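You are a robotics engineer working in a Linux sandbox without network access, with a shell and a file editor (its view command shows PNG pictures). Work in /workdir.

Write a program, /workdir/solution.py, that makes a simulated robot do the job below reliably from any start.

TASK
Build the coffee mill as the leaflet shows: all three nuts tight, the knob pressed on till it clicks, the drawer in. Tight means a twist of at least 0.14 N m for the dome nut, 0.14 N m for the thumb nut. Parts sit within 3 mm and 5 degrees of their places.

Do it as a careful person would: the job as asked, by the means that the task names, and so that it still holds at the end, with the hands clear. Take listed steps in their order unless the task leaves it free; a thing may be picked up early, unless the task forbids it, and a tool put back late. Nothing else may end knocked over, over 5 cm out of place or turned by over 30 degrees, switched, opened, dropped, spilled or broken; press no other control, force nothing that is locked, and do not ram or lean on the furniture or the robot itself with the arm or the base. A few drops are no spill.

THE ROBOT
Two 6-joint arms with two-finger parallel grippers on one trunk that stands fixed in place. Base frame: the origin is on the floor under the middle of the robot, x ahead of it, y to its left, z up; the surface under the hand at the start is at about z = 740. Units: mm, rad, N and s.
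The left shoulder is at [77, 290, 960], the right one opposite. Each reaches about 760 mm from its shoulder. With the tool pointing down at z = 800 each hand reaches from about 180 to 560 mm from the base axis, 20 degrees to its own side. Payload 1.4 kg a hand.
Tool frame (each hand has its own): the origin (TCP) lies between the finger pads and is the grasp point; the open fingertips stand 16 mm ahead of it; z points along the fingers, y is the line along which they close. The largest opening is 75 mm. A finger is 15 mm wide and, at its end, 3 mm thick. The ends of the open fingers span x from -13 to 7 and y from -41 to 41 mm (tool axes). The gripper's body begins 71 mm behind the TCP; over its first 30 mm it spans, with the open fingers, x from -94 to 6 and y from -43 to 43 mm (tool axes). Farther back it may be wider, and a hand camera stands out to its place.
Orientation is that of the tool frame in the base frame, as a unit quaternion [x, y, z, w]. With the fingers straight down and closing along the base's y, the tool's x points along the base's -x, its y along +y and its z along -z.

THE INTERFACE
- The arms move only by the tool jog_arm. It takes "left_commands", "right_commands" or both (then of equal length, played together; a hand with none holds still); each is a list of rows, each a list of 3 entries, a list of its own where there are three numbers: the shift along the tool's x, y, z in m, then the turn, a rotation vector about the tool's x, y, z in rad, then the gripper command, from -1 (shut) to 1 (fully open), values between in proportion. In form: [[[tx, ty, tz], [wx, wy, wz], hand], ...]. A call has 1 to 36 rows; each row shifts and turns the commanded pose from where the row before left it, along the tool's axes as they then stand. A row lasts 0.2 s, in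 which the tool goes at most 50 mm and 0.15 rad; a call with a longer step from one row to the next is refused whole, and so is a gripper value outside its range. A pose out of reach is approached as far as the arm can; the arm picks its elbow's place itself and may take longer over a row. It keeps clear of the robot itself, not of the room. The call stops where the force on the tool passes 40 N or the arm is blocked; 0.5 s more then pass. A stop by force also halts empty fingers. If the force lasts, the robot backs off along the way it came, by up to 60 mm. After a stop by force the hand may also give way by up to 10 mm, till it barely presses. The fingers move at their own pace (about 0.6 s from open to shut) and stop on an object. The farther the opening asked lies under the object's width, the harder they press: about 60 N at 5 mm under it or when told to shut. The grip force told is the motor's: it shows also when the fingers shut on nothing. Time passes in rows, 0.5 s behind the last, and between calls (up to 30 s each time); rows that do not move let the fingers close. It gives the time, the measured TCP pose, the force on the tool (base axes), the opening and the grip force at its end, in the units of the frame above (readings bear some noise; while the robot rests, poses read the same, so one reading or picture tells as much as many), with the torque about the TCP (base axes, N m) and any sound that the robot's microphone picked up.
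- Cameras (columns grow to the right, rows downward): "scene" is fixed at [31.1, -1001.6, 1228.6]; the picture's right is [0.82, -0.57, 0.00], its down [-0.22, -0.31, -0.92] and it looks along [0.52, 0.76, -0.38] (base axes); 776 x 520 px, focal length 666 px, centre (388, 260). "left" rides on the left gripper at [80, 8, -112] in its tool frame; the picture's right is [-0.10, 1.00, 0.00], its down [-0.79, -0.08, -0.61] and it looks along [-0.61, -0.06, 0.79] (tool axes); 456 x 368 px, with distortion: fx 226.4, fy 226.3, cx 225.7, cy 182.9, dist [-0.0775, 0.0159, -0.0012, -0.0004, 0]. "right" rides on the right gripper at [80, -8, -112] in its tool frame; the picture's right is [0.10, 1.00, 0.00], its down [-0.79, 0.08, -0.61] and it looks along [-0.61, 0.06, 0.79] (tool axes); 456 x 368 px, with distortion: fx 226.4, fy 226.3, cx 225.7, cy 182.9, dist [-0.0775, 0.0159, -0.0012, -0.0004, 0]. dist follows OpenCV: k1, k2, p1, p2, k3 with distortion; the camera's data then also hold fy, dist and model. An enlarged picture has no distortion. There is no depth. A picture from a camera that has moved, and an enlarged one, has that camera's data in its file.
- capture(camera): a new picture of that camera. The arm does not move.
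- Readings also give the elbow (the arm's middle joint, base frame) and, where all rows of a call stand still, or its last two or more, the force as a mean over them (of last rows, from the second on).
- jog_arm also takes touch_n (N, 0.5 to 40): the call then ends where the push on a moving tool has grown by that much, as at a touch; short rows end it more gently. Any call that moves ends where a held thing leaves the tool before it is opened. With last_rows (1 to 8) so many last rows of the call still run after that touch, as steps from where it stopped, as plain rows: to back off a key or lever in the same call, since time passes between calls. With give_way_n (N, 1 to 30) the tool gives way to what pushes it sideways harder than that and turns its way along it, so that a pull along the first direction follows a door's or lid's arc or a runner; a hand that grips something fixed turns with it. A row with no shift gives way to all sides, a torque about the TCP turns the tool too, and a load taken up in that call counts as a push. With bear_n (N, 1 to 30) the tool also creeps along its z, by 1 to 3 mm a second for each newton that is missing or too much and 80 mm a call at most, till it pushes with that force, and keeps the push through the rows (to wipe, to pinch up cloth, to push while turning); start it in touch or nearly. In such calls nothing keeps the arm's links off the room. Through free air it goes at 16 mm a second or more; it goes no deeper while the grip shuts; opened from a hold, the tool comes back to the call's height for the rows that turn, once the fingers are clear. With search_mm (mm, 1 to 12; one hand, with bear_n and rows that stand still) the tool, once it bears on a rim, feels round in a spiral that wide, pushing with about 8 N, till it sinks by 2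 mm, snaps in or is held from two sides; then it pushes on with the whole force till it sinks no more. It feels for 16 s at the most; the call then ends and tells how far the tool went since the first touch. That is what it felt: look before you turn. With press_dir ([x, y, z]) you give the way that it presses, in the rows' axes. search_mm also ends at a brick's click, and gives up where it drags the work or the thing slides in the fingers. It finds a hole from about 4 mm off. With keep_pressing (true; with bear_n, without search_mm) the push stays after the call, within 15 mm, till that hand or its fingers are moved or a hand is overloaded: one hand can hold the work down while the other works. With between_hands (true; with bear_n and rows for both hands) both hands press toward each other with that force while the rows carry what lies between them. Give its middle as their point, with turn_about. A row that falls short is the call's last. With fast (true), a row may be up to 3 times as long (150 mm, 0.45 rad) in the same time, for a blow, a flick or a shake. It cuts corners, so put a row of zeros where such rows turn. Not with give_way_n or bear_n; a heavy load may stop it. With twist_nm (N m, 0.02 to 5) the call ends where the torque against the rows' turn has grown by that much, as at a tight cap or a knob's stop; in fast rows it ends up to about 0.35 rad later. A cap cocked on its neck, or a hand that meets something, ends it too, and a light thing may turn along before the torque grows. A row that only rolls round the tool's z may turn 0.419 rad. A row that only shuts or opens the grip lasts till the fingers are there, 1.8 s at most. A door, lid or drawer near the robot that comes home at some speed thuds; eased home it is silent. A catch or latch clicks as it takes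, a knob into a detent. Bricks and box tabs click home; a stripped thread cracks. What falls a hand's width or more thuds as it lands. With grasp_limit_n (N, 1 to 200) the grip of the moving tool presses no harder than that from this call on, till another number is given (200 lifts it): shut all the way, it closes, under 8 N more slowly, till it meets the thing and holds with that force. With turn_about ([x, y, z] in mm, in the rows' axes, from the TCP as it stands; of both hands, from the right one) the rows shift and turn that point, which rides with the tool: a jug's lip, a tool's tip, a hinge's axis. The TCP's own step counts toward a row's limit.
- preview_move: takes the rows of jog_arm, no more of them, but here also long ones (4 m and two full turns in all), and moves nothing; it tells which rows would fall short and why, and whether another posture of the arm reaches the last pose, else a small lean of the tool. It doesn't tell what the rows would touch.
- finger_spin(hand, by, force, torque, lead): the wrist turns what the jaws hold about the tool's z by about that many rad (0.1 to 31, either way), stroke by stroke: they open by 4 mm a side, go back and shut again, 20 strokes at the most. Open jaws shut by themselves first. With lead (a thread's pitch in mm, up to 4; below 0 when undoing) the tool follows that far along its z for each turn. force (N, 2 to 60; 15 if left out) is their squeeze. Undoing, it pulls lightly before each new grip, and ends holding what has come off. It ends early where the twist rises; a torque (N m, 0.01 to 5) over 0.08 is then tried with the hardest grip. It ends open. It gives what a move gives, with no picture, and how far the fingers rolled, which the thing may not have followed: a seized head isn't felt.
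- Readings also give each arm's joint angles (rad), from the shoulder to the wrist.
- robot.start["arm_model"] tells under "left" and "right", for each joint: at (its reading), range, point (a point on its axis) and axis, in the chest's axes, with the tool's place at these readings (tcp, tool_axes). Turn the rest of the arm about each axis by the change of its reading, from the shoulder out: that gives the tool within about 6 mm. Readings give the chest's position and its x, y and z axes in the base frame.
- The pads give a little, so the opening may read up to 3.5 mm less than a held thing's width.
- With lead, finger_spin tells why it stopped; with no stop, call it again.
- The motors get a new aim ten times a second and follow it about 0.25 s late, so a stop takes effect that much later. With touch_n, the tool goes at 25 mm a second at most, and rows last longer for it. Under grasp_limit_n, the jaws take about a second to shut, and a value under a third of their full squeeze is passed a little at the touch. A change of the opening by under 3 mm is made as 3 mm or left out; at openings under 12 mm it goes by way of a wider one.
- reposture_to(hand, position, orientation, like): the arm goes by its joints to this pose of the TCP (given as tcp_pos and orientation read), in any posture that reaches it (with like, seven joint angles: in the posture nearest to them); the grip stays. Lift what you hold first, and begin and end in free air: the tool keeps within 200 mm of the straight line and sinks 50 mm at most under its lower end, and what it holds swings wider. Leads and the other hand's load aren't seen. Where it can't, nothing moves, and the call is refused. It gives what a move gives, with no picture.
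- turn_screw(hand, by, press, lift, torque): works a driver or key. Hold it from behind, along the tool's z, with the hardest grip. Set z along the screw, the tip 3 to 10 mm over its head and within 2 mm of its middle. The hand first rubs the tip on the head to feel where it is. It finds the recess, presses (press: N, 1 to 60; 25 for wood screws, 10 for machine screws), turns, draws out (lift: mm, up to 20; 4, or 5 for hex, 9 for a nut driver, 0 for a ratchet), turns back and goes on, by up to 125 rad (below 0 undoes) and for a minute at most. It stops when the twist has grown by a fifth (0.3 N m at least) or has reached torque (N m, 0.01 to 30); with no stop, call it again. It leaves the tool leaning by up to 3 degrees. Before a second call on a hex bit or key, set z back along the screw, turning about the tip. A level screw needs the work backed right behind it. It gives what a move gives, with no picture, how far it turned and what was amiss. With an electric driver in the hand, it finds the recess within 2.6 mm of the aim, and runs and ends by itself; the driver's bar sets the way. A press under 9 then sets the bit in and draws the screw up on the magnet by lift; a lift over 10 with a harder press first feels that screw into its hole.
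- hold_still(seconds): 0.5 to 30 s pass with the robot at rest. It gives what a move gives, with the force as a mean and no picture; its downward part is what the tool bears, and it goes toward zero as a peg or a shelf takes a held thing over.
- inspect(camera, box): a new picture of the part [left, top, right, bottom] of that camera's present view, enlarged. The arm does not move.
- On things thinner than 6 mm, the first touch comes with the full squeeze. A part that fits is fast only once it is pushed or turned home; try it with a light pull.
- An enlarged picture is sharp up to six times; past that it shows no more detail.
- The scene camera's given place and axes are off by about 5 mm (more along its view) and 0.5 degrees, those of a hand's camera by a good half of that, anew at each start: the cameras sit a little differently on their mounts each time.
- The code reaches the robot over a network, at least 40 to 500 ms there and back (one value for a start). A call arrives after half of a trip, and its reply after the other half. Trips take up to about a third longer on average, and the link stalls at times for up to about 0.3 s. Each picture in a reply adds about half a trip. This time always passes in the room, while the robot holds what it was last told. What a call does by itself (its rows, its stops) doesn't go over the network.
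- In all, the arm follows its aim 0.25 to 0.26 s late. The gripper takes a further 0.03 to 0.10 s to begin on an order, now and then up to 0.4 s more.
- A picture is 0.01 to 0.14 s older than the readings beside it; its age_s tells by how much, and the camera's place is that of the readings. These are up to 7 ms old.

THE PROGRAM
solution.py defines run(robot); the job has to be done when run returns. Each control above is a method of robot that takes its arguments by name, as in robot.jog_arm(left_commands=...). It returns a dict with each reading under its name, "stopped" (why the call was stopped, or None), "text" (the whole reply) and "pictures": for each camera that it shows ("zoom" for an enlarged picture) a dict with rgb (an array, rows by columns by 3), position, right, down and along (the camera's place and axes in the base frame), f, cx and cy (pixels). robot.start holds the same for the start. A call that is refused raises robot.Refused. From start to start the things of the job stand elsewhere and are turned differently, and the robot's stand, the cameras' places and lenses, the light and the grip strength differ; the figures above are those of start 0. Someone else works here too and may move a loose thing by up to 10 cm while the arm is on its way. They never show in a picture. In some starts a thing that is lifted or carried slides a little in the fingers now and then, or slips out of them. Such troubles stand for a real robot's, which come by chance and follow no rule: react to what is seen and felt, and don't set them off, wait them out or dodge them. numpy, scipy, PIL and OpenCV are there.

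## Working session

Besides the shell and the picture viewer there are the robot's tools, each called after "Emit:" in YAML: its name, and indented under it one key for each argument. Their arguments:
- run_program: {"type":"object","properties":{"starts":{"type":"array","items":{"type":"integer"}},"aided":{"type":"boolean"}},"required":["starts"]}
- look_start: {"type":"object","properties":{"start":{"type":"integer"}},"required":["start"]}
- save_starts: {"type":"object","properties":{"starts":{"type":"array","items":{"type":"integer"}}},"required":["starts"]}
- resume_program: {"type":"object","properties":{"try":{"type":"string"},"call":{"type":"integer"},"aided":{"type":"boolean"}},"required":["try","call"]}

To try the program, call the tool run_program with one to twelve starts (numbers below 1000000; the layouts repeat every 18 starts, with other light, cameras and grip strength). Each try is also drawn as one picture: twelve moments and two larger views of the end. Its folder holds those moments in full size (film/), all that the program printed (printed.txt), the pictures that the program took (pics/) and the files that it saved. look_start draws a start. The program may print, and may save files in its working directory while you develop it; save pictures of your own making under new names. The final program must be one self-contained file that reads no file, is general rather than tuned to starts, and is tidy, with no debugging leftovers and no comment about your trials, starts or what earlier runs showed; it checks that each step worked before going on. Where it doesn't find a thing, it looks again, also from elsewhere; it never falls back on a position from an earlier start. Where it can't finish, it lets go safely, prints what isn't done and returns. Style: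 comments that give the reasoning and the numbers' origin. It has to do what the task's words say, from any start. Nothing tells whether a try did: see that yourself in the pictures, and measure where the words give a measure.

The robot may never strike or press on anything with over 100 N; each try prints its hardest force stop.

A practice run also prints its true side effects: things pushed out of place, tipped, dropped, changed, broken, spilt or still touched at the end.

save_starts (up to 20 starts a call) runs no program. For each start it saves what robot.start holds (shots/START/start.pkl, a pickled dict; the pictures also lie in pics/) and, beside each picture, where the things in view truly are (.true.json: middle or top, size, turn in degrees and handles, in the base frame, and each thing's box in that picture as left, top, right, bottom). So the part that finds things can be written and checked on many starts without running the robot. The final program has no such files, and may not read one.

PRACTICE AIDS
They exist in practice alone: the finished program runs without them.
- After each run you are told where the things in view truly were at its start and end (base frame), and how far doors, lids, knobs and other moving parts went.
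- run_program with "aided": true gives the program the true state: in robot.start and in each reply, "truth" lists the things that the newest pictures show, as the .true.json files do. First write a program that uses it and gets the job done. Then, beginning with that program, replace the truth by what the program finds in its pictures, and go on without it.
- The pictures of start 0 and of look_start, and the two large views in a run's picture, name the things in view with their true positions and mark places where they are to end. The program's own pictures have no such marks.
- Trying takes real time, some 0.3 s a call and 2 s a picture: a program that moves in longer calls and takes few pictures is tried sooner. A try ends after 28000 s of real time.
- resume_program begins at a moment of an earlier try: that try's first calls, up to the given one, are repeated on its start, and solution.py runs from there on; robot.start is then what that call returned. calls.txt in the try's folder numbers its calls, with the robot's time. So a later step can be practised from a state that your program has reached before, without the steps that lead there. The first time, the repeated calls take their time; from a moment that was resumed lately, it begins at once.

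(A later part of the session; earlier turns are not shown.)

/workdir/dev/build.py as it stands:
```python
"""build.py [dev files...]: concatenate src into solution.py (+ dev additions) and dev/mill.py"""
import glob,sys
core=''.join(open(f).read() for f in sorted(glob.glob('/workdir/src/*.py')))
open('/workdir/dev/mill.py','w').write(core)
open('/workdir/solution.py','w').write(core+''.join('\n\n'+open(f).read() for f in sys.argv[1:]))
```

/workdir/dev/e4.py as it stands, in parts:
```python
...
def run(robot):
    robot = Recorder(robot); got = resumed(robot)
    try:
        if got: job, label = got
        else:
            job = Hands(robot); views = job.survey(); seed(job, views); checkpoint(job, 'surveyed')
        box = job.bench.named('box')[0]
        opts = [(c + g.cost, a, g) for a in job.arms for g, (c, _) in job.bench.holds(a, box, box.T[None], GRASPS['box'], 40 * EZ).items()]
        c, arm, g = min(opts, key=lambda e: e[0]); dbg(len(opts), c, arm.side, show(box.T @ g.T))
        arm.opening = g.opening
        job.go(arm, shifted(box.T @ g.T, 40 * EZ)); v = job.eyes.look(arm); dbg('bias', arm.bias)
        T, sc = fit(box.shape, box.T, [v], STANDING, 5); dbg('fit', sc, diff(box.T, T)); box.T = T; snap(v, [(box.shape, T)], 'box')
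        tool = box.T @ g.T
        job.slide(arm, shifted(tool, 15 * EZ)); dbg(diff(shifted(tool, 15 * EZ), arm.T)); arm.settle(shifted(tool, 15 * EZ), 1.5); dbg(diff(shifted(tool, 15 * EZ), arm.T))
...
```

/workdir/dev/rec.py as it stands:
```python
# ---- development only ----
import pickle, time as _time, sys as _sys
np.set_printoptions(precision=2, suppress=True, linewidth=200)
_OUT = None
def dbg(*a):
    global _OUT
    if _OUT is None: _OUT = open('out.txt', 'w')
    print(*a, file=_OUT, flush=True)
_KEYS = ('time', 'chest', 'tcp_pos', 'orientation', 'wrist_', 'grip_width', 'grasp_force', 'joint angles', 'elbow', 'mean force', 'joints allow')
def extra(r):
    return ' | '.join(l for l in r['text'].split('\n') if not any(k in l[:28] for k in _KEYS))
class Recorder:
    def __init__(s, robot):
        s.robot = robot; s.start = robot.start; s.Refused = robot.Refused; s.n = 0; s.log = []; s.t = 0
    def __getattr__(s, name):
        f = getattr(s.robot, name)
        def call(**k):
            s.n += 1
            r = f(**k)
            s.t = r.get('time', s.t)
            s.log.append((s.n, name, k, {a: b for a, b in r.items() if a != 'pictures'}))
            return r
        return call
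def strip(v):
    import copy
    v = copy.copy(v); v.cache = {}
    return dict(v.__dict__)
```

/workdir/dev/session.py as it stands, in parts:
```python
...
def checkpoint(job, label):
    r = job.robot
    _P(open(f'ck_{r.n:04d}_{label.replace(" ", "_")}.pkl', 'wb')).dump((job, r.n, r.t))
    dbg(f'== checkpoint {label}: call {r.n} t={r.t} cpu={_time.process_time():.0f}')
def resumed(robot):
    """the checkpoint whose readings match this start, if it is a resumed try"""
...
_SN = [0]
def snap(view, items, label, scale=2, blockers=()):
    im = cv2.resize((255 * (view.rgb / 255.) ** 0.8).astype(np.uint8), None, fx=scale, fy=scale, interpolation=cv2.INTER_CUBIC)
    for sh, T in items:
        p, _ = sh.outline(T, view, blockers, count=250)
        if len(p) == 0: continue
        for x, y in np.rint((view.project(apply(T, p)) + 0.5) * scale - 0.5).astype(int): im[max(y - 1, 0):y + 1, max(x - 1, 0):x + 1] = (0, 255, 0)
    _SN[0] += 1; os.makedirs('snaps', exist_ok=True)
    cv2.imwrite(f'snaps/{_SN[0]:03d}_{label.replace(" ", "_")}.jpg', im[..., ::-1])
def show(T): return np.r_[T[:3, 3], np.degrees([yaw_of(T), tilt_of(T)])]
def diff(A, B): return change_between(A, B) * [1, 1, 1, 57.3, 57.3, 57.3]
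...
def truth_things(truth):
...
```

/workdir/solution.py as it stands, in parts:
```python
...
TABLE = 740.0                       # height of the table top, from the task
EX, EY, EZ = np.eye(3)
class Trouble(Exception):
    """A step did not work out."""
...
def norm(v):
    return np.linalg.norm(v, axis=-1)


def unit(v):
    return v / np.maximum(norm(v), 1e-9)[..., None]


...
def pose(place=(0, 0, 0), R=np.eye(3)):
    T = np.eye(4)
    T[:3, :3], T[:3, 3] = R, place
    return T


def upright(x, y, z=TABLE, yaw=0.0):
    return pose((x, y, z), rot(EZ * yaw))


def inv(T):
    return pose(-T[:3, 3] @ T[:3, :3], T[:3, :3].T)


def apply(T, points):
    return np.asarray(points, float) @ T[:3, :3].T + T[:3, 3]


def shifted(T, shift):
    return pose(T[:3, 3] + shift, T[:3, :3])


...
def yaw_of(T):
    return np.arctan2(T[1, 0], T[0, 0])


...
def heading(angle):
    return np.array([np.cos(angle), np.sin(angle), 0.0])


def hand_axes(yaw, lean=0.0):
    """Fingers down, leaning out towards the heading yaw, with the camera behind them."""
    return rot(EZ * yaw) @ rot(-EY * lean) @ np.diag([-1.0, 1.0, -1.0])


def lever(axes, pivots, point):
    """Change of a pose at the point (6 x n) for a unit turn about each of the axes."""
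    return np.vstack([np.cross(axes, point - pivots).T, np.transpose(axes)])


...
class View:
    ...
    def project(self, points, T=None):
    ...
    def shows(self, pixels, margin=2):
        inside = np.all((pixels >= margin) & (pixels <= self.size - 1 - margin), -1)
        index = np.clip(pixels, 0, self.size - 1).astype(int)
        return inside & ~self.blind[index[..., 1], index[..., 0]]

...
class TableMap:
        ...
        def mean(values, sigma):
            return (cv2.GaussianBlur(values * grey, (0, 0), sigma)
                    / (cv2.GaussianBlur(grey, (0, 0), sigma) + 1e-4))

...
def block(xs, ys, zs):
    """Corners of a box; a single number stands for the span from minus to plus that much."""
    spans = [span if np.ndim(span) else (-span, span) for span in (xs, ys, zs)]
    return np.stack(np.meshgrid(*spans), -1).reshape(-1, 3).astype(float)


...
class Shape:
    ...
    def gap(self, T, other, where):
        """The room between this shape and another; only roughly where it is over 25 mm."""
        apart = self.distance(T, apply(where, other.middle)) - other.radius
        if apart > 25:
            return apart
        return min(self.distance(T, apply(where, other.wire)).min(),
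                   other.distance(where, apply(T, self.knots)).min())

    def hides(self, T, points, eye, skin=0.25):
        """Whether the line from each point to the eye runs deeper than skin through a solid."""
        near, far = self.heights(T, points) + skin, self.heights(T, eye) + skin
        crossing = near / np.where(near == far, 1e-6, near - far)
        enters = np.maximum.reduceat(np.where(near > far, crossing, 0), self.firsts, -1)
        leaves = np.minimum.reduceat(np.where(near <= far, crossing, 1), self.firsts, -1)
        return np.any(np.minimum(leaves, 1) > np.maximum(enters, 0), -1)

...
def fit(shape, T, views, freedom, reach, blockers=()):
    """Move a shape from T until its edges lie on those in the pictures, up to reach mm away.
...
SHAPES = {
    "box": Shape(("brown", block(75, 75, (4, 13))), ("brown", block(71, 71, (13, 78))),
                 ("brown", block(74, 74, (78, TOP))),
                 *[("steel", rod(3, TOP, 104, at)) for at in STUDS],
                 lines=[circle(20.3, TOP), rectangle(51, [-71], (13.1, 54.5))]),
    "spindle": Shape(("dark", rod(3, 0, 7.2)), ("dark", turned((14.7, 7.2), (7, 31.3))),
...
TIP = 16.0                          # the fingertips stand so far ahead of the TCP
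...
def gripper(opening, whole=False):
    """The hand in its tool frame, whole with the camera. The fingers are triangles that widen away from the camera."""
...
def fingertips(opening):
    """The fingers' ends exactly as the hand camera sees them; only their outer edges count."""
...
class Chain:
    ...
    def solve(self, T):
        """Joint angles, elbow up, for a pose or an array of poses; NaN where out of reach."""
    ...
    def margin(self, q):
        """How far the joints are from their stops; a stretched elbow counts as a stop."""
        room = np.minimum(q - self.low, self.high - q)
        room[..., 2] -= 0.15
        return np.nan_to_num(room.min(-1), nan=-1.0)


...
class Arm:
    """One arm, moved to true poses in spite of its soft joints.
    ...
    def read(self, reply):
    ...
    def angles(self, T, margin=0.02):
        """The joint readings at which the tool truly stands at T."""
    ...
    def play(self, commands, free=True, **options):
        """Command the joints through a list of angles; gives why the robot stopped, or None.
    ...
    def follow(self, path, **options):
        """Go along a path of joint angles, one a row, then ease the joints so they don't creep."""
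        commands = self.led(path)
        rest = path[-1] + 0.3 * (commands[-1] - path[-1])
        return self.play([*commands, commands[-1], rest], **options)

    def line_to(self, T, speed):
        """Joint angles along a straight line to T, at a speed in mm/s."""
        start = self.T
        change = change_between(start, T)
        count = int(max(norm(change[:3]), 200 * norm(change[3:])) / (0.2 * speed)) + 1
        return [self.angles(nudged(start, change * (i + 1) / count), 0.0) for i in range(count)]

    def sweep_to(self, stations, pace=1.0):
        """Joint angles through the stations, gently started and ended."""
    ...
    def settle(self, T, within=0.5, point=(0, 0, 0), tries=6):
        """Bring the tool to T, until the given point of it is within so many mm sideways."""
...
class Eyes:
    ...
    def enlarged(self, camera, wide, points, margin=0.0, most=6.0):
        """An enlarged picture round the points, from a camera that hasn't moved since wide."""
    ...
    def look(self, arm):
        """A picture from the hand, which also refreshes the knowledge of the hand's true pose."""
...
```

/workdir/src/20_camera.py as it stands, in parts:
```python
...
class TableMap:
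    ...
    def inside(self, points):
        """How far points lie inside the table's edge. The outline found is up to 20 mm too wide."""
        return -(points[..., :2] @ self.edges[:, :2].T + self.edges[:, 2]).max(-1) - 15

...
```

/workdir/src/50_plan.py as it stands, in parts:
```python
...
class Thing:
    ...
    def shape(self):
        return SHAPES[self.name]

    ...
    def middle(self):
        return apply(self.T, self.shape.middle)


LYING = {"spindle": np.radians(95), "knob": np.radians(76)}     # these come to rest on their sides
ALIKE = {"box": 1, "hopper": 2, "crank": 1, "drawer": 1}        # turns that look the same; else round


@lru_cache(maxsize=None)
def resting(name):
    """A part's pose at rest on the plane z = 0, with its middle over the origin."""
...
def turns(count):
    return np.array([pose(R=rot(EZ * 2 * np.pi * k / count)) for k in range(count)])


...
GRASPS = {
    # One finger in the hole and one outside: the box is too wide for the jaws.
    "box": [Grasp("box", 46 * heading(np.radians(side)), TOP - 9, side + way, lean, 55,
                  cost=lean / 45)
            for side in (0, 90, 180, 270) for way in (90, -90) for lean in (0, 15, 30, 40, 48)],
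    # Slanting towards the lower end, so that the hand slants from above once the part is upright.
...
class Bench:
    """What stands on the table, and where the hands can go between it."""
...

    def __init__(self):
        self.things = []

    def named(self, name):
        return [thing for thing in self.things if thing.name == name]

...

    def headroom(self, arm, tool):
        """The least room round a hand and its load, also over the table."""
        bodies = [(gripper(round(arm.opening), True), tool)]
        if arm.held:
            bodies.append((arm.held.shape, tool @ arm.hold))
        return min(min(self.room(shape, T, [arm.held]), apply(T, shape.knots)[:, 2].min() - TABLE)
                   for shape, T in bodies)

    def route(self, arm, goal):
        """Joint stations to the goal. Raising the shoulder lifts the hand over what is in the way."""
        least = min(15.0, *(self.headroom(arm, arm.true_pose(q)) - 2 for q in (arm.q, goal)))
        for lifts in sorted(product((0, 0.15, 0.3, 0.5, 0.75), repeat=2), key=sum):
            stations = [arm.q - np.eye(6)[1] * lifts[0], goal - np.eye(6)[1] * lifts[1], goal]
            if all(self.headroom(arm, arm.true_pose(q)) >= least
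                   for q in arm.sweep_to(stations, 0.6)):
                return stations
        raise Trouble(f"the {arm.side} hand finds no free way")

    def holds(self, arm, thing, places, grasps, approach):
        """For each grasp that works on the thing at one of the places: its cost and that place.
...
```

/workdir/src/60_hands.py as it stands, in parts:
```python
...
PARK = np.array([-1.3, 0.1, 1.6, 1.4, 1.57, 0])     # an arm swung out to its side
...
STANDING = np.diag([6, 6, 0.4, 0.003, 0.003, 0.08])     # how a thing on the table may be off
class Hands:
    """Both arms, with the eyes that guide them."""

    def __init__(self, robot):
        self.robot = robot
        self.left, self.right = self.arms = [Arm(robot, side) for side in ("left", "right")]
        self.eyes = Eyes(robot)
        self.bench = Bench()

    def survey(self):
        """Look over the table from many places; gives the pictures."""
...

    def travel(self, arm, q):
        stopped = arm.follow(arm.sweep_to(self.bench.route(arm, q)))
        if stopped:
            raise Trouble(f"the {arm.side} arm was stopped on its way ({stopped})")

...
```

```bash
cd /workdir; python - <<'E'
s=open('src/50_plan.py').read()
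s=s.replace('''    def __init__(self):
        self.things = []
''','''    def __init__(self, arms):
        self.arms = arms
        self.things = []
''')
a=s.index("    def headroom("); b=s.index("    def route(")
s=s[:a]+'''    def solids(self, but=(), looking=None):
        """The things and the hands, but for the one that is looking, as (shape, pose)."""
        return ([(thing.shape, thing.T) for thing in self.things if thing not in but]
                + [(gripper(round(arm.width), True), arm.T) for arm in self.arms if arm is not looking])

    def headroom(self, arm, tools):
        """The least room round a hand and its load at each pose, also over the table."""
        others = self.solids([arm.held], arm)
        for tool in tools:
            bodies = [(gripper(round(arm.opening), True), tool)]
            if arm.held:
                bodies.append((arm.held.shape, tool @ arm.hold))
            yield min(min(apply(T, shape.knots)[:, 2].min() - TABLE,
                          *(shape.gap(T, *other) for other in others)) for shape, T in bodies)

'''+s[b:]
a=s.index("        least = min(15.0"); b=s.index('        raise Trouble(f"the {arm.side} hand finds no free way")')
s=s[:a]+'''        least = min(17.0, *self.headroom(arm, map(arm.true_pose, (arm.q, goal)))) - 2
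        for lifts in sorted(product((0, 0.15, 0.3, 0.5, 0.75), repeat=2), key=sum):
            stations = [arm.q - np.eye(6)[1] * lifts[0], goal - np.eye(6)[1] * lifts[1], goal]
            tools = map(arm.true_pose, arm.sweep_to(stations, 0.6))
            if all(room >= least for room in self.headroom(arm, tools)):
                return stations
'''+s[b:]
s=s.replace('''@lru_cache(maxsize=None)
def resting''','''WEIGHT = {"box": 6.7, "hopper": 2.0, "ring burr": 1.2, "drawer": 1.0, "spindle": 0.9, "lid": 1.0,
          "crank": 0.6}                                         # N; the others weigh next to nothing


@lru_cache(maxsize=None)
def resting''').replace("else round\n\n\nWEIGHT","else round\nWEIGHT")
open('src/50_plan.py','w').write(s)

s=open('src/60_hands.py').read()
s=s.replace("Bench()","Bench(self.arms)")
a=s.index("    def travel(")
s=s[:a]+'''    # Moving

    def travel(self, arm, q):
        stopped = arm.follow(arm.sweep_to(self.bench.route(arm, q), 0.6 if arm.load > 3 else 1))
        self.carry(arm)
        if stopped:
            raise Trouble(f"the {arm.side} arm was stopped on its way ({stopped})")

    def go(self, arm, T):
        for other in self.arms:
            if other is not arm and other.held is None:
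                self.park(other)
        arm.bias = np.zeros(6)
        self.travel(arm, arm.angles(T))

    def park(self, arm):
        if abs(arm.q[0] - PARK[0]) > 0.1:
            arm.bias = np.zeros(6)
            self.travel(arm, PARK)

    def slide(self, arm, T, speed=60, **options):
        stopped = arm.follow(arm.line_to(T, speed), **options)
        self.carry(arm)
        return stopped

    def carry(self, arm):
        if arm.held:
            arm.held.T = arm.T @ arm.hold

    def grip(self, arm, opening, **options):
        arm.opening = opening
        arm.play([arm.command] * 3, False, **options)

    # Seeing

    def close_up(self, arm, wide, points):
        return self.eyes.enlarged(arm.side, wide, points, 8)

    def refit(self, thing, views, freedom, reach):
        """Correct a thing's pose by the views; gives the share of its outline that they bear out."""
        own = [(gripper(round(arm.width), True), arm.T) for arm in self.arms]
        blockers = [(shape, T) for shape, T in self.bench.solids([thing])]
        T, borne = fit(thing.shape, thing.T, views, freedom, reach, blockers)
        self.note("refit", thing, T, borne, views, blockers)
        if borne > 0.3:
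            thing.T = T
        return borne

    def note(self, *what):
        pass

    def in_hand(self, arm):
        """How a held thing may be off: the pads centre it, but it may slide and pivot between them."""
        axes = arm.T[:3, :3]
        return np.hstack([np.vstack([axes * [2, 0.4, 2], np.zeros((3, 3))]),
                          lever(axes.T, apply(arm.T, (0, 0, 11)), arm.held.T[:3, 3]) * [0.01, 0.03, 0.01]])

    def watch(self, arm, point, but):
        """Bring the other hand's camera to where it sees the point across the first one's view."""
        other, = (each for each in self.arms if each is not arm)
        other.opening = Arm.OPEN
        home = np.arctan2(*(other.chain.base - point)[1::-1])
        first = unit((apply(arm.T, arm.mount[:3, 3]) - point)[:2])
        probes = point + block(9, 9, (-6, 10))
        solids, options = self.bench.solids(but, other), []
        for swing, slope, distance in product(np.radians([0, -20, 20, -40, 40]), np.radians([20, 35]),
                                              (290, 350)):
            way = heading(home + swing)
            eye = point + distance * (way * np.cos(slope) + EZ * np.sin(slope))
            # So leaned, the camera has the point a little below its own fingertips.
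            R = hand_axes(home + swing + np.pi, np.radians(69) - slope)
            tool = pose(eye - R @ other.mount[:3, 3], R)
            if other.chain.margin(other.chain.solve(tool)) > 0.15:
                hidden = np.any([shape.hides(T, probes, eye) for shape, T in solids], 0).mean()
                options.append((2 * hidden + (way[:2] @ first) ** 2 + abs(swing) / 4 + slope / 2
                                + distance / 600, tool))
        for _, tool in sorted(options, key=lambda option: option[0]):
            if min(self.bench.headroom(other, [tool])) > 30:
                other.bias = np.zeros(6)
                self.travel(other, other.angles(tool))
                return other, self.eyes.look(other)
        return None, None

    # Picking up and putting down

    def options(self, thing, places, approach, arms, grasps):
        return {(arm, grasp): (cost + grasp.cost / 2, place) for arm in arms
                for grasp, (cost, place) in self.bench.holds(arm, thing, places, grasps, approach).items()}

    @staticmethod
    def best(picks, drops):
        """The cheapest grasp that serves at both ends: cost, arm, grasp, and the two places."""
        return min(((picks[key][0] + drops[key][0], *key, picks[key][1], drops[key][1])
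                    for key in picks if key in drops), key=lambda way: way[0], default=None)

    def spots(self, thing):
        """Free places on the table for a thing, the handiest for the left arm first."""
        grid = self.eyes.map.coarse[::4, ::4].reshape(-1, 3)
        size = norm(apply(resting(thing.name), thing.shape.knots)[:, :2]).max()
        reach = norm((grid - self.left.chain.base)[:, :2])
        cost = np.abs(reach - 380) + 0.15 * norm(grid - thing.middle)
        cost[self.eyes.map.inside(grid) < 0.6 * size + 25] = np.inf
        for other in self.bench.things:
            if other is not thing:
                room = other.shape.distance(other.T, grid + [0, 0, 8]) - size
                cost += np.where(room < 10, np.inf, 2 * np.maximum(45 - room, 0))
        if self.site is not None and thing.name != "box":
            cost[SHAPES["box"].distance(self.site, grid + [0, 0, 8]) < size + self.ELBOW_ROOM] = np.inf
        return grid[[k for k in np.argsort(cost) if cost[k] < np.inf]]

    def relay(self, thing, picks, drops):
        """A way to set a thing down where it can be taken in one of the grasps that drops needs."""
        alike = turns(ALIKE.get(thing.name, 24))
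        plain = thing.name not in ALIKE and thing.name not in LYING
        spots = [self.site[:3, 3]] if thing.name == "box" else self.spots(thing)[:120]

        def choice(offers, places):
            found = {}
            for arm in self.arms:
                grasps = sorted((g for a, g in offers if a is arm), key=lambda g: offers[arm, g][0])
                if grasps:
                    found |= self.options(thing, places, self.HOVER, [arm], grasps[:8])
            return found

        ways = []
        for spot in spots:
            for turn in turns(1 if plain else 12):
                places = pose(spot) @ turn @ resting(thing.name) @ alike
                first = self.best(picks, choice(picks, places))
                second = first and self.best(choice(drops, places), drops)
                if second and self.bench.room(thing.shape, places[0], [thing]) > 8:
                    ways.append((first[0] + second[0], *first[1:]))
            if len(ways) >= (3 if plain else 8):
                break
        return min(ways, key=lambda way: way[0], default=None)

    def fetch(self, thing, goals, approach, arms, grasps=None):
        """Take a thing so that one of the arms can bring it to one of the goals; gives both."""
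        grasps = grasps or GRASPS[thing.name]
        for _ in range(6):
            drops = self.options(thing, goals, approach, arms, grasps)
            picks = self.options(thing, thing.T @ turns(ALIKE.get(thing.name, 24)), self.HOVER,
                                 self.arms, GRASPS[thing.name])
            way = self.best(picks, drops)
            direct = way is not None
            way = way or self.relay(thing, picks, drops)
            self.note("plan", thing, len(picks), len(drops), direct, way)
            if way is None:
                raise Trouble(f"no grasp was found for the {thing.name}")
            _, arm, grasp, thing.T, goal = way
            if self.pick(arm, thing, grasp):
                if direct:
                    return arm, goal
                self.put_down(arm, goal)
        raise Trouble(f"the {thing.name} could not be picked up")

    def move_aside(self, thing):
        picks = self.options(thing, thing.T @ turns(ALIKE.get(thing.name, 24)), self.HOVER,
                             self.arms, GRASPS[thing.name])
        way = self.relay(thing, picks, {(self.left, g): (g.cost, None) for g in GRASPS[thing.name]})
        self.note("plan", thing, len(picks), 0, False, way)
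        if way is not None:
            _, arm, grasp, thing.T, goal = way
            if self.pick(arm, thing, grasp):
                self.put_down(arm, goal)

    def pick(self, arm, thing, grasp):
        arm.opening, arm.grasp = grasp.opening, grasp
        self.go(arm, shifted(thing.T @ grasp.T, self.HOVER))
        wide = self.eyes.look(arm)
        if self.refit(thing, [self.close_up(arm, wide, apply(thing.T, thing.shape.knots))], STANDING, 5) < 0.3:
            raise Trouble(f"the {thing.name} is not where it was")
        tool = thing.T @ grasp.T
        self.slide(arm, shifted(tool, 14 * EZ))
        arm.settle(shifted(tool, 14 * EZ), 3)
        self.slide(arm, tool, 25)
        arm.settle(tool, 1.3, (0, 0, TIP))
        self.note("at", arm, tool)
        self.grip(arm, 0)
        self.note("shut", arm, tool)
        if abs(arm.width + 1.5 - grasp.width) > 3:
            self.grip(arm, grasp.opening)
            self.slide(arm, shifted(arm.T, self.HOVER))
            return False
        # The fingers have pushed it to their middle.
        across = arm.T[:3, 1]
        thing.T = shifted(thing.T, across * (across @ (arm.T - tool)[:3, 3]))
        arm.held, arm.hold, arm.load = thing, inv(arm.T) @ thing.T, WEIGHT.get(thing.name, 0.0)
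        self.slide(arm, shifted(arm.T, self.HOVER), free=False)
        self.note("lifted", arm, shifted(tool, self.HOVER))
        return True

    def check_hold(self, arm, views):
        self.carry(arm)
        borne = self.refit(arm.held, views, self.in_hand(arm), 3)
        arm.hold = inv(arm.T) @ arm.held.T
        return borne

    def put_down(self, arm, goal):
        thing = arm.held
        self.go(arm, shifted(goal @ inv(arm.hold), self.HOVER))
        self.eyes.look(arm)
        tool = goal @ inv(arm.hold)
        self.slide(arm, shifted(tool, 8 * EZ), free=False)
        arm.settle(shifted(tool, 8 * EZ), 3)
        self.slide(arm, shifted(tool, -1 * EZ), 20, free=False)
        self.note("down", arm, tool)
        self.release(arm)
        thing.T = upright(*thing.T[:2, 3], TABLE, yaw_of(thing.T)) @ pose((0, 0, goal[2, 3] - TABLE), goal[:3, :3] @ np.eye(3)) if False else shifted(goal, (thing.T - goal)[:3, 3] * [1, 1, 0])
        self.slide(arm, shifted(arm.T, self.HOVER))
        wide = self.eyes.look(arm)
        self.refit(thing, [wide], STANDING, 6)

    def release(self, arm):
        arm.load = 0.0
        arm.play([arm.command] * 2, False)
        self.carry(arm)
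        self.grip(arm, arm.grasp.opening)
        arm.held = None
'''
s=s.replace('''    def __init__(self, robot):
        self.robot = robot
        self.left''','''    HOVER = 40 * EZ                 # over a grasp, where the hand stops to look
    ELBOW_ROOM = 50.0               # mm beside the box, for the hand to take a thing there

    def __init__(self, robot):
        self.robot = robot
        self.site = None                # where the mill is built
        self.left''')
s=s.replace("thing.T = upright(*thing.T[:2, 3], TABLE, yaw_of(thing.T)) @ pose((0, 0, goal[2, 3] - TABLE), goal[:3, :3] @ np.eye(3)) if False else shifted","thing.T = shifted")
s=s.replace('''        own = [(gripper(round(arm.width), True), arm.T) for arm in self.arms]
        blockers = [(shape, T) for shape, T in self.bench.solids([thing])]
''','''        blockers = [(shape, T) for shape, T in self.bench.solids([thing])
                    if shape.distance(T, thing.middle) < 200]
''')
s=s.replace("        blockers = [(shape, T) for shape, T in self.bench.solids([thing])\n","        blockers = [(shape, T) for shape, T in self.bench.solids([thing], whole=False)\n")
open('src/60_hands.py','w').write(s)
s=open('src/50_plan.py').read()
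s=s.replace("def solids(self, but=(), looking=None):","def solids(self, but=(), looking=None, whole=True):").replace("gripper(round(arm.width), True), arm.T) for arm in self.arms if","gripper(round(arm.width), whole), arm.T) for arm in self.arms if")
open('src/50_plan.py','w').write(s)
E
cat > src/70_job.py <<'E'


# ---------------------------------------------------------------------------------------------
# The job
# ---------------------------------------------------------------------------------------------

class Job(Hands):
    """The leaflet's steps. The left hand builds; the right one passes things, watches and holds."""

    def part(self, name):
        return self.bench.named(name)[0]

    def in_the_way(self, site):
        box = SHAPES["box"]
        return [thing for thing in self.bench.things if thing.name != "box"
                and box.gap(site, thing.shape, thing.T) < (5 if thing.name == "stand" else 0.7 * self.ELBOW_ROOM)]

    def choose_site(self):
        """Near enough to spin the nuts from straight above, with both studs equally far away."""
        options, base = [], self.left.chain.base
        for reach, bearing in product(range(330, 411, 10), np.radians(range(-50, 11, 3))):
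            site = upright(*(base + reach * heading(bearing))[:2], TABLE, bearing + np.pi / 4)
            if self.eyes.map.inside(apply(site, block(75, 75, [0]))).min() < 8:
                continue
            things = self.in_the_way(site)
            if not any(thing.name == "stand" for thing in things):
                options.append((len(things) + max(reach - 380, 0) / 12 + abs(reach - 365) / 100
                                + max(site[1, 3] - 130, 0) / 50, site))
        if not options:
            raise Trouble("there is no room for the mill within reach")
        return min(options, key=lambda option: option[0])[1]

    def set_box(self):
        box = self.part("box")
        self.site = self.choose_site()
        self.note("site", self.site, [thing.name for thing in self.in_the_way(self.site)])
        for _ in range(3):
            for thing in self.in_the_way(self.site):
                self.move_aside(thing)
        if self.in_the_way(self.site):
            raise Trouble("no room could be made for the mill")
        self.put_down(*self.fetch(box, self.site @ turns(2), self.HOVER, self.arms))
        self.site = box.T
E
cat > dev/common.py <<'E'
def seed(job, views):
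    things = truth_things(job.robot.start['truth'])
    for th in things:
        vs = sorted([v for v in views if v.dist is not None and v.shows(v.project(th.middle), 15)], key=lambda v: norm(v.eye - th.middle))[:3]
        starts = [shifted(th.T, (dx, dy, 0)) for dx in (-6, 6) for dy in (-6, 6)]
        if th.name == 'knob': starts = [upright(*th.middle[:2], TABLE, a) @ resting('knob') for a in np.arange(12) * np.pi / 6]
        if th.name == 'box':
            starts = [shifted(T, (0, 0, TABLE - T[2, 3])) for T in starts]
        bl = [(o.shape, o.T) for o in things if o is not th and o.name in ('box', 'drawer', 'hopper')]
        if not vs: dbg('unseen', th.name); continue
        T, sc = max((fit(th.shape, T, vs, STANDING, 8, bl) for T in starts), key=lambda e: e[1]); th.T = T
    b = [t for t in things if t.name == 'box'][0]; c = b.T[:3, 3] + (0, 140, 0)
    vs = sorted([v for v in views if v.dist is not None and v.shows(v.project(c), 15)], key=lambda v: norm(v.eye - c))[:3]
    T, sc = max((fit(SHAPES['stand'], upright(c[0] + dx, c[1] + dy), vs, STANDING, 12, [(b.shape, b.T)]) for dx in range(-100, 101, 20) for dy in range(-60, 41, 20)), key=lambda e: e[1])
    dbg('stand', show(T), sc); things.append(Thing('stand', T))
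    job.bench.things = things
def _note(self, kind, *a):
    t = f'[{self.robot.n} {self.robot.t:.0f}s]'
    if kind == 'refit':
        th, T, borne, views, bl = a; dbg(t, 'refit', th.name, round(borne, 2), diff(th.T, T), 'at', show(T), 'snap', _SN[0] + 1)
        for v in views: snap(v, [(th.shape, T)], th.name, blockers=bl)
    elif kind == 'plan':
        th, np_, nd, direct, way = a
        dbg(t, 'plan', th.name, np_, nd, 'direct' if direct else 'relay', way and (round(way[0], 2), way[1].side, GRASPS[th.name].index(way[2]), show(way[3]), '->', show(way[4])), 'cpu', round(_time.process_time()))
    elif a and isinstance(a[0], Arm): dbg(t, kind, a[0].side, diff(a[1], a[0].T), 'F', a[0].force, 'w', a[0].width, extra(a[0].reply)[:200], *a[2:])
    else: dbg(t, kind, *[show(x) if np.shape(x) == (4, 4) else x for x in a])
Hands.note = _note
def run(robot):
    import traceback
    robot = Recorder(robot); got = resumed(robot)
    try:
        if got: job, label = got
        else:
            job = Job(robot); views = job.survey(); seed(job, views); label = 'surveyed'; checkpoint(job, label)
        names = ['surveyed'] + [n for n, _ in STEPS]
        for n, f in STEPS[names.index(label):]:
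            f(job); checkpoint(job, n)
    except Exception: dbg(traceback.format_exc())
    finally:
        pickle.dump(robot.log, open('log.pkl', 'wb'))
E
cat > dev/e6.py <<'E'
STEPS = [('box', Job.set_box)]
E
cat > dev/b.sh <<'E'
cd /workdir; python dev/build.py dev/rec.py dev/session.py dev/common.py dev/$1.py && python -m pyflakes solution.py 2>/dev/null | head; python -c "import solution"
E
sh dev/b.sh e6
```

```text
(no output)
```

Emit:
run_program:
  starts: [7,15]
  aided: true

```text
start 7: the program ran to its end; ended at 163 s after 98 calls; force stops 0; side effects: none; picture: runs/013_start7/film.png
truly, at the start (base frame, mm): mill box middle [542.0, 114.0, 792.0], turned -156.0 degrees; burr spindle middle [321.0, 416.0, 749.0], turned 124.0 degrees; ring burr middle [317.0, 269.0, 756.0], turned 11.0 degrees; mill hopper middle [566.0, 450.0, 771.0], turned 81.0 degrees; hopper lid middle [363.0, 526.0, 748.0], turned 166.0 degrees; spacer sleeve middle [488.0, 302.0, 746.0], turned 36.0 degrees; grind setting ring middle [374.0, -39.0, 744.0], turned 65.0 degrees; mill crank middle [412.0, -155.0, 752.0], turned 141.0 degrees; grounds drawer middle [569.0, -87.0, 760.0], turned -93.0 degrees; thumb nut middle [382.0, 119.0, 746.0], turned 59.0 degrees; thumb nut middle [337.0, 132.0, 746.0], turned 69.0 degrees; dome nut middle [302.0, -209.0, 749.0], turned 65.0 degrees; crank knob middle [389.0, -268.0, 753.0], turned 171.0 degrees
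truly, at the end (base frame, mm): mill box middle [348.0, 93.0, 792.0], turned -170.0 degrees; burr spindle middle [321.0, 416.0, 749.0], turned 124.0 degrees; ring burr middle [317.0, 269.0, 756.0], turned 11.0 degrees; mill hopper middle [566.0, 450.0, 771.0], turned 81.0 degrees; hopper lid middle [363.0, 526.0, 748.0], turned 166.0 degrees; spacer sleeve middle [488.0, 302.0, 746.0], turned 36.0 degrees; grind setting ring middle [374.0, -39.0, 744.0], turned 65.0 degrees; mill crank middle [412.0, -155.0, 752.0], turned 141.0 degrees; grounds drawer middle [569.0, -87.0, 760.0], turned -93.0 degrees; thumb nut middle [421.0, 297.0, 746.0], turned 116.0 degrees; thumb nut middle [420.0, 386.0, 746.0], turned 119.0 degrees; dome nut middle [302.0, -209.0, 749.0], turned 65.0 degrees; crank knob middle [389.0, -268.0, 753.0], turned 171.0 degrees

start 15: the program ran to its end; ended at 248 s after 126 calls; force stops 0; side effects: none; picture: runs/013_start15/film.png
truly, at the start (base frame, mm): mill box middle [683.0, 60.0, 792.0], turned 84.0 degrees; burr spindle middle [397.0, 237.0, 749.0], turned -6.0 degrees; ring burr middle [568.0, 250.0, 756.0], turned -41.0 degrees; mill hopper middle [724.0, 357.0, 771.0], turned 18.0 degrees; hopper lid middle [534.0, 390.0, 748.0], turned 84.0 degrees; spacer sleeve middle [360.0, 145.0, 746.0], turned 9.0 degrees; grind setting ring middle [565.0, -14.0, 744.0], turned 105.0 degrees; mill crank middle [554.0, -382.0, 752.0], turned -73.0 degrees; grounds drawer middle [488.0, -198.0, 760.0], turned 103.0 degrees; thumb nut middle [417.0, 116.0, 746.0], turned -135.0 degrees; thumb nut middle [511.0, 69.0, 746.0], turned 138.0 degrees; dome nut middle [431.0, -329.0, 749.0], turned 98.0 degrees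; crank knob middle [358.0, -385.0, 753.0], turned 175.0 degrees
truly, at the end (base frame, mm): mill box middle [412.0, 169.0, 792.0], turned 25.0 degrees; burr spindle middle [387.0, 484.0, 750.0], turned 119.0 degrees; ring burr middle [570.0, 254.0, 756.0], turned -44.0 degrees; mill hopper middle [724.0, 357.0, 771.0], turned 18.0 degrees; hopper lid middle [534.0, 390.0, 748.0], turned 84.0 degrees; grind setting ring middle [565.0, -14.0, 744.0], turned 105.0 degrees; mill crank middle [554.0, -382.0, 752.0], turned -73.0 degrees; grounds drawer middle [488.0, -198.0, 760.0], turned 103.0 degrees; thumb nut middle [467.0, 75.0, 746.0], turned -165.0 degrees; dome nut middle [431.0, -329.0, 749.0], turned 98.0 degrees; crank knob middle [358.0, -385.0, 753.0], turned 175.0 degrees
```

```bash
cd /workdir; cat runs/013_start7/out.txt runs/013_start15/out.txt | cut -c1-250
```

```text
stand [561.49 273.   740.02  -0.29   0.05] 0.8180711285668736
== checkpoint surveyed: call 45 t=67.8 cpu=17
[45 68s] site [354.99  93.31 740.    10.     0.  ] ['thumb nut', 'thumb nut']
[45 68s] plan thumb nut 8 0 relay (np.float64(0.91), 'left', 0, array([382.61, 121.09, 739.78, -60.91,   0.01]), '->', array([420., 300., 740.,   0.,   0.])) cpu 17
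[48 88s] refit thumb nut 0.88 [-0.15  0.71  0.65  0.    0.01 -0.42] at [382.45 121.8  740.43 -61.33   0.01] snap 1
[54 97s] at left [ 0.24  0.25  0.82  0.11  0.06 -0.  ] F [-0.7  0.3 -0.6] w 40.0 
[55 98s] shut left [ 0.48  0.31  0.74  0.11 -0.03  0.  ] F [ 0.7 -1.5  0.1] w 18.6 
[56 100s] lifted left [-0.14  0.8  -3.92  0.26  0.29 -0.01] F [ 0.4  0.3 -0.9] w 18.6 
[60 108s] down left [ 0.6  -0.32  0.11 -0.19 -0.07  0.12] F [-1.1 -0.4  3. ] w 18.6 
[64 113s] refit thumb nut 0.68 [ 1.13  0.23  0.08  0.   -0.02  0.42] at [421.75 299.71 740.08   0.42   0.02] snap 2
[64 113s] plan thumb nut 8 0 relay (np.float64(0.88), 'left', 0, array([337.84, 134.83, 740.04, -36.13,   0.01]), '->', array([420., 390., 740.,  15.,   0.])) cpu 18
[67 116s] refit thumb nut 0.87 [-0.38 -0.2   0.58  0.    0.01  0.36] at [337.46 134.63 740.62 -35.77   0.  ] snap 3
[69 120s] at left [-0.12  0.24  0.99 -0.12  0.02 -0.05] F [-0.3 -0.1  0.6] w 39.4 
[70 122s] shut left [-0.25 -0.07  0.97 -0.12 -0.02 -0.16] F [ 0.8 -1.5  1.2] w 18.9 
[71 124s] lifted left [-1.03 -0.15 -0.36 -0.22 -0.02 -0.23] F [-0.3 -0.2  0.1] w 18.9 
[75 132s] down left [ 0.58  0.52  0.75  0.1  -0.3  -0.07] F [-0.2  1.   1. ] w 18.9 
[79 136s] refit thumb nut 0.56 [ 0.02 -1.69 -0.    0.   -0.02 -0.07] at [420.69 388.86 740.    14.93   0.02] snap 4
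[79 136s] plan box 17 74 direct (np.float64(1.04), 'left', 36, array([ 543.85,  115.91,  739.61, -156.27,    0.1 ]), '->', array([ 354.99,   93.31,  740.  , -170.  ,    0.  ])) cpu 19
[82 140s] refit box 0.64 [ 0.39  0.48 -0.55  0.11 -0.01 -0.06] at [ 544.24  116.39  739.07 -156.32    0.02] snap 5
[88 148s] at left [-0.07  0.04  0.49 -0.17  0.05  0.04] F [ 1.  -0.1 -0.2] w 72.9 
[89 149s] shut left [-0.04  0.28  0.48 -0.09  0.08  0.05] F [-1.  -0.4  0.7] w 52.4 
[90 152s] lifted left [-3.72  0.39 -9.18 -0.05  1.47 -0.04] F [ 0.  -0.4 -8. ] w 52.4 
[94 159s] down left [-3.    2.52  1.31  0.4   0.82  0.02] F [-0.8  1.4 -2.6] w 52.4 
[98 163s] refit box 0.58 [-1.23 -3.48 -0.6   0.1  -0.07 -0.32] at [ 349.78   94.71  739.4  -170.32    0.12] snap 6
== checkpoint box: call 98 t=163.2 cpu=20
stand [612.99 165.36 740.05  -0.14   0.03] 0.8680522482692333
== checkpoint surveyed: call 45 t=82.8 cpu=18
[45 83s] site [416.88 169.93 740.    25.     0.  ] ['spindle', 'sleeve', 'thumb nut']
[45 83s] plan spindle 8 0 relay (np.float64(1.28), 'left', 7, array([405.82, 299.23, 754.71,  -5.95,  95.07]), '->', array([331.98, 446.5 , 755.48, 120.  ,  95.  ])) cpu 18
[48 106s] refit spindle 0.53 [ 0.07 -0.34  0.6  -0.01  0.    0.14] at [405.89 298.9  755.31  -5.81  95.07] snap 1
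[55 118s] at left [ 0.24 -0.38  0.3   0.16  0.34  0.01] F [ 0.6  0.1 -0.4] w 28.6 
[56 120s] shut left [ 0.3  -0.59  0.36  0.14  0.32 -0.02] F [0.1 0.6 0. ] w 8.9 
[57 122s] lifted left [ 3.82 -0.42  1.65  0.16 -0.23  0.02] F [-0.5 -0.4 -1.6] w 8.9 
[62 135s] down left [-0.52  0.09  1.47 -0.08  0.14  0.34] F [-1.5 -1.2  1.7] w 8.9 
[66 140s] refit spindle 0.55 [ 0.48  0.14 -0.06 -0.02  0.04  0.32] at [333.09 446.71 755.42 120.32  95.04] snap 2
[66 140s] plan sleeve 8 0 relay (np.float64(0.87), 'left', 0, array([363.28, 140.65, 740.05, -21.18,   0.  ]), '->', array([420., 390., 740.,  15.,   0.])) cpu 19
[69 145s] refit sleeve 0.91 [-0.35 -0.3  -0.44 -0.07 -0.21 -0.51] at [362.93 140.35 739.61 -21.69   0.22] snap 3
[72 152s] at left [ 0.3   0.8  -0.16  0.05  0.19  0.09] F [ 1.5 -0.3  0.4] w 36.0 
[73 154s] shut left [ 0.22  0.61 -0.18  0.03  0.17  0.06] F [-0.9 -0.2 -0.2] w 16.1 
[74 156s] lifted left [ 0.62 -0.19 -0.45 -0.06 -0.16 -0.04] F [-0.3  0.8 -0.1] w 16.1 
[78 164s] down left [ 0.7  -1.1   0.26  0.03 -0.08 -0.21] F [-1.3  0.4 -0.4] w 16.1 
[82 169s] refit sleeve 0.75 [ 0.45  0.34 -0.09  0.   -0.    0.44] at [421.18 389.25 739.91  15.44   0.  ] snap 4
[82 169s] plan thumb nut 8 0 relay (np.float64(0.88), 'left', 0, array([419.57, 111.74, 739.83, -29.78,   0.  ]), '->', array([420., 330., 740.,   0.,   0.])) cpu 20
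[85 174s] refit thumb nut 0.85 [-0.19  0.36  0.64  0.01  0.01  2.78] at [419.38 112.1  740.47 -27.     0.01] snap 5
[88 180s] at left [-0.43  0.45 -0.62  0.3   0.07 -0.14] F [-0.3 -0.5 -0.6] w 40.1 
[89 182s] shut left [-0.33  0.36 -0.55  0.29  0.03 -0.16] F [ 1.  -0.3 -0.2] w 18.7 
[90 184s] lifted left [-1.11  0.28 -4.68  0.43  0.3  -0.22] F [ 0.1 -0.9 -0.6] w 18.7 
[94 192s] down left [ 0.54  1.36  0.08  0.06 -0.15  0.24] F [1.4 0.  0.7] w 18.5 
[98 198s] refit thumb nut 0.65 [ 0.32 -0.48 -0.02 -0.   -0.01  0.08] at [420.81 330.81 739.98   0.08   0.01] snap 6
[98 198s] plan box 1 56 direct (np.float64(1.74), 'left', 9, array([686.07,  56.38, 739.84,  84.28,   0.08]), '->', array([416.88, 169.93, 740.  ,  25.  ,   0.  ])) cpu 21
[101 203s] refit box 0.85 [ 1.19 -2.18 -0.24 -0.08 -0.07 -0.05] at [687.26  54.2  739.6   84.23   0.08] snap 7
[112 220s] at left [-1.49  0.64 -3.49  0.02  0.79 -0.2 ] F [ 2.9 -1.1  0.4] w 72.5 
[113 222s] shut left [-1.68  0.36 -3.59  0.06  0.8  -0.2 ] F [ 3.4 -0.7  1.5] w 52.3 
[114 225s] lifted left [-11.54   4.49 -32.61   1.59   4.54  -0.32] F [-0.4  0.8 -4.9] w 52.3 stops so far: 1 | stopped in row 9 (left hand): the arm was blocked; the commanded pose is now the measured one
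[122 241s] down left [-2.26 -0.38  4.06 -0.12  0.24  0.  ] F [-1.9  0.5 -3.2] w 52.3 stops so far: 1
[126 247s] refit box 0.72 [ 1.41 -6.8  -0.41 -0.03 -0.06 -0.19] at [414.76 162.96 739.59  24.81   0.07] snap 8
== checkpoint box: call 126 t=247.2 cpu=22
```

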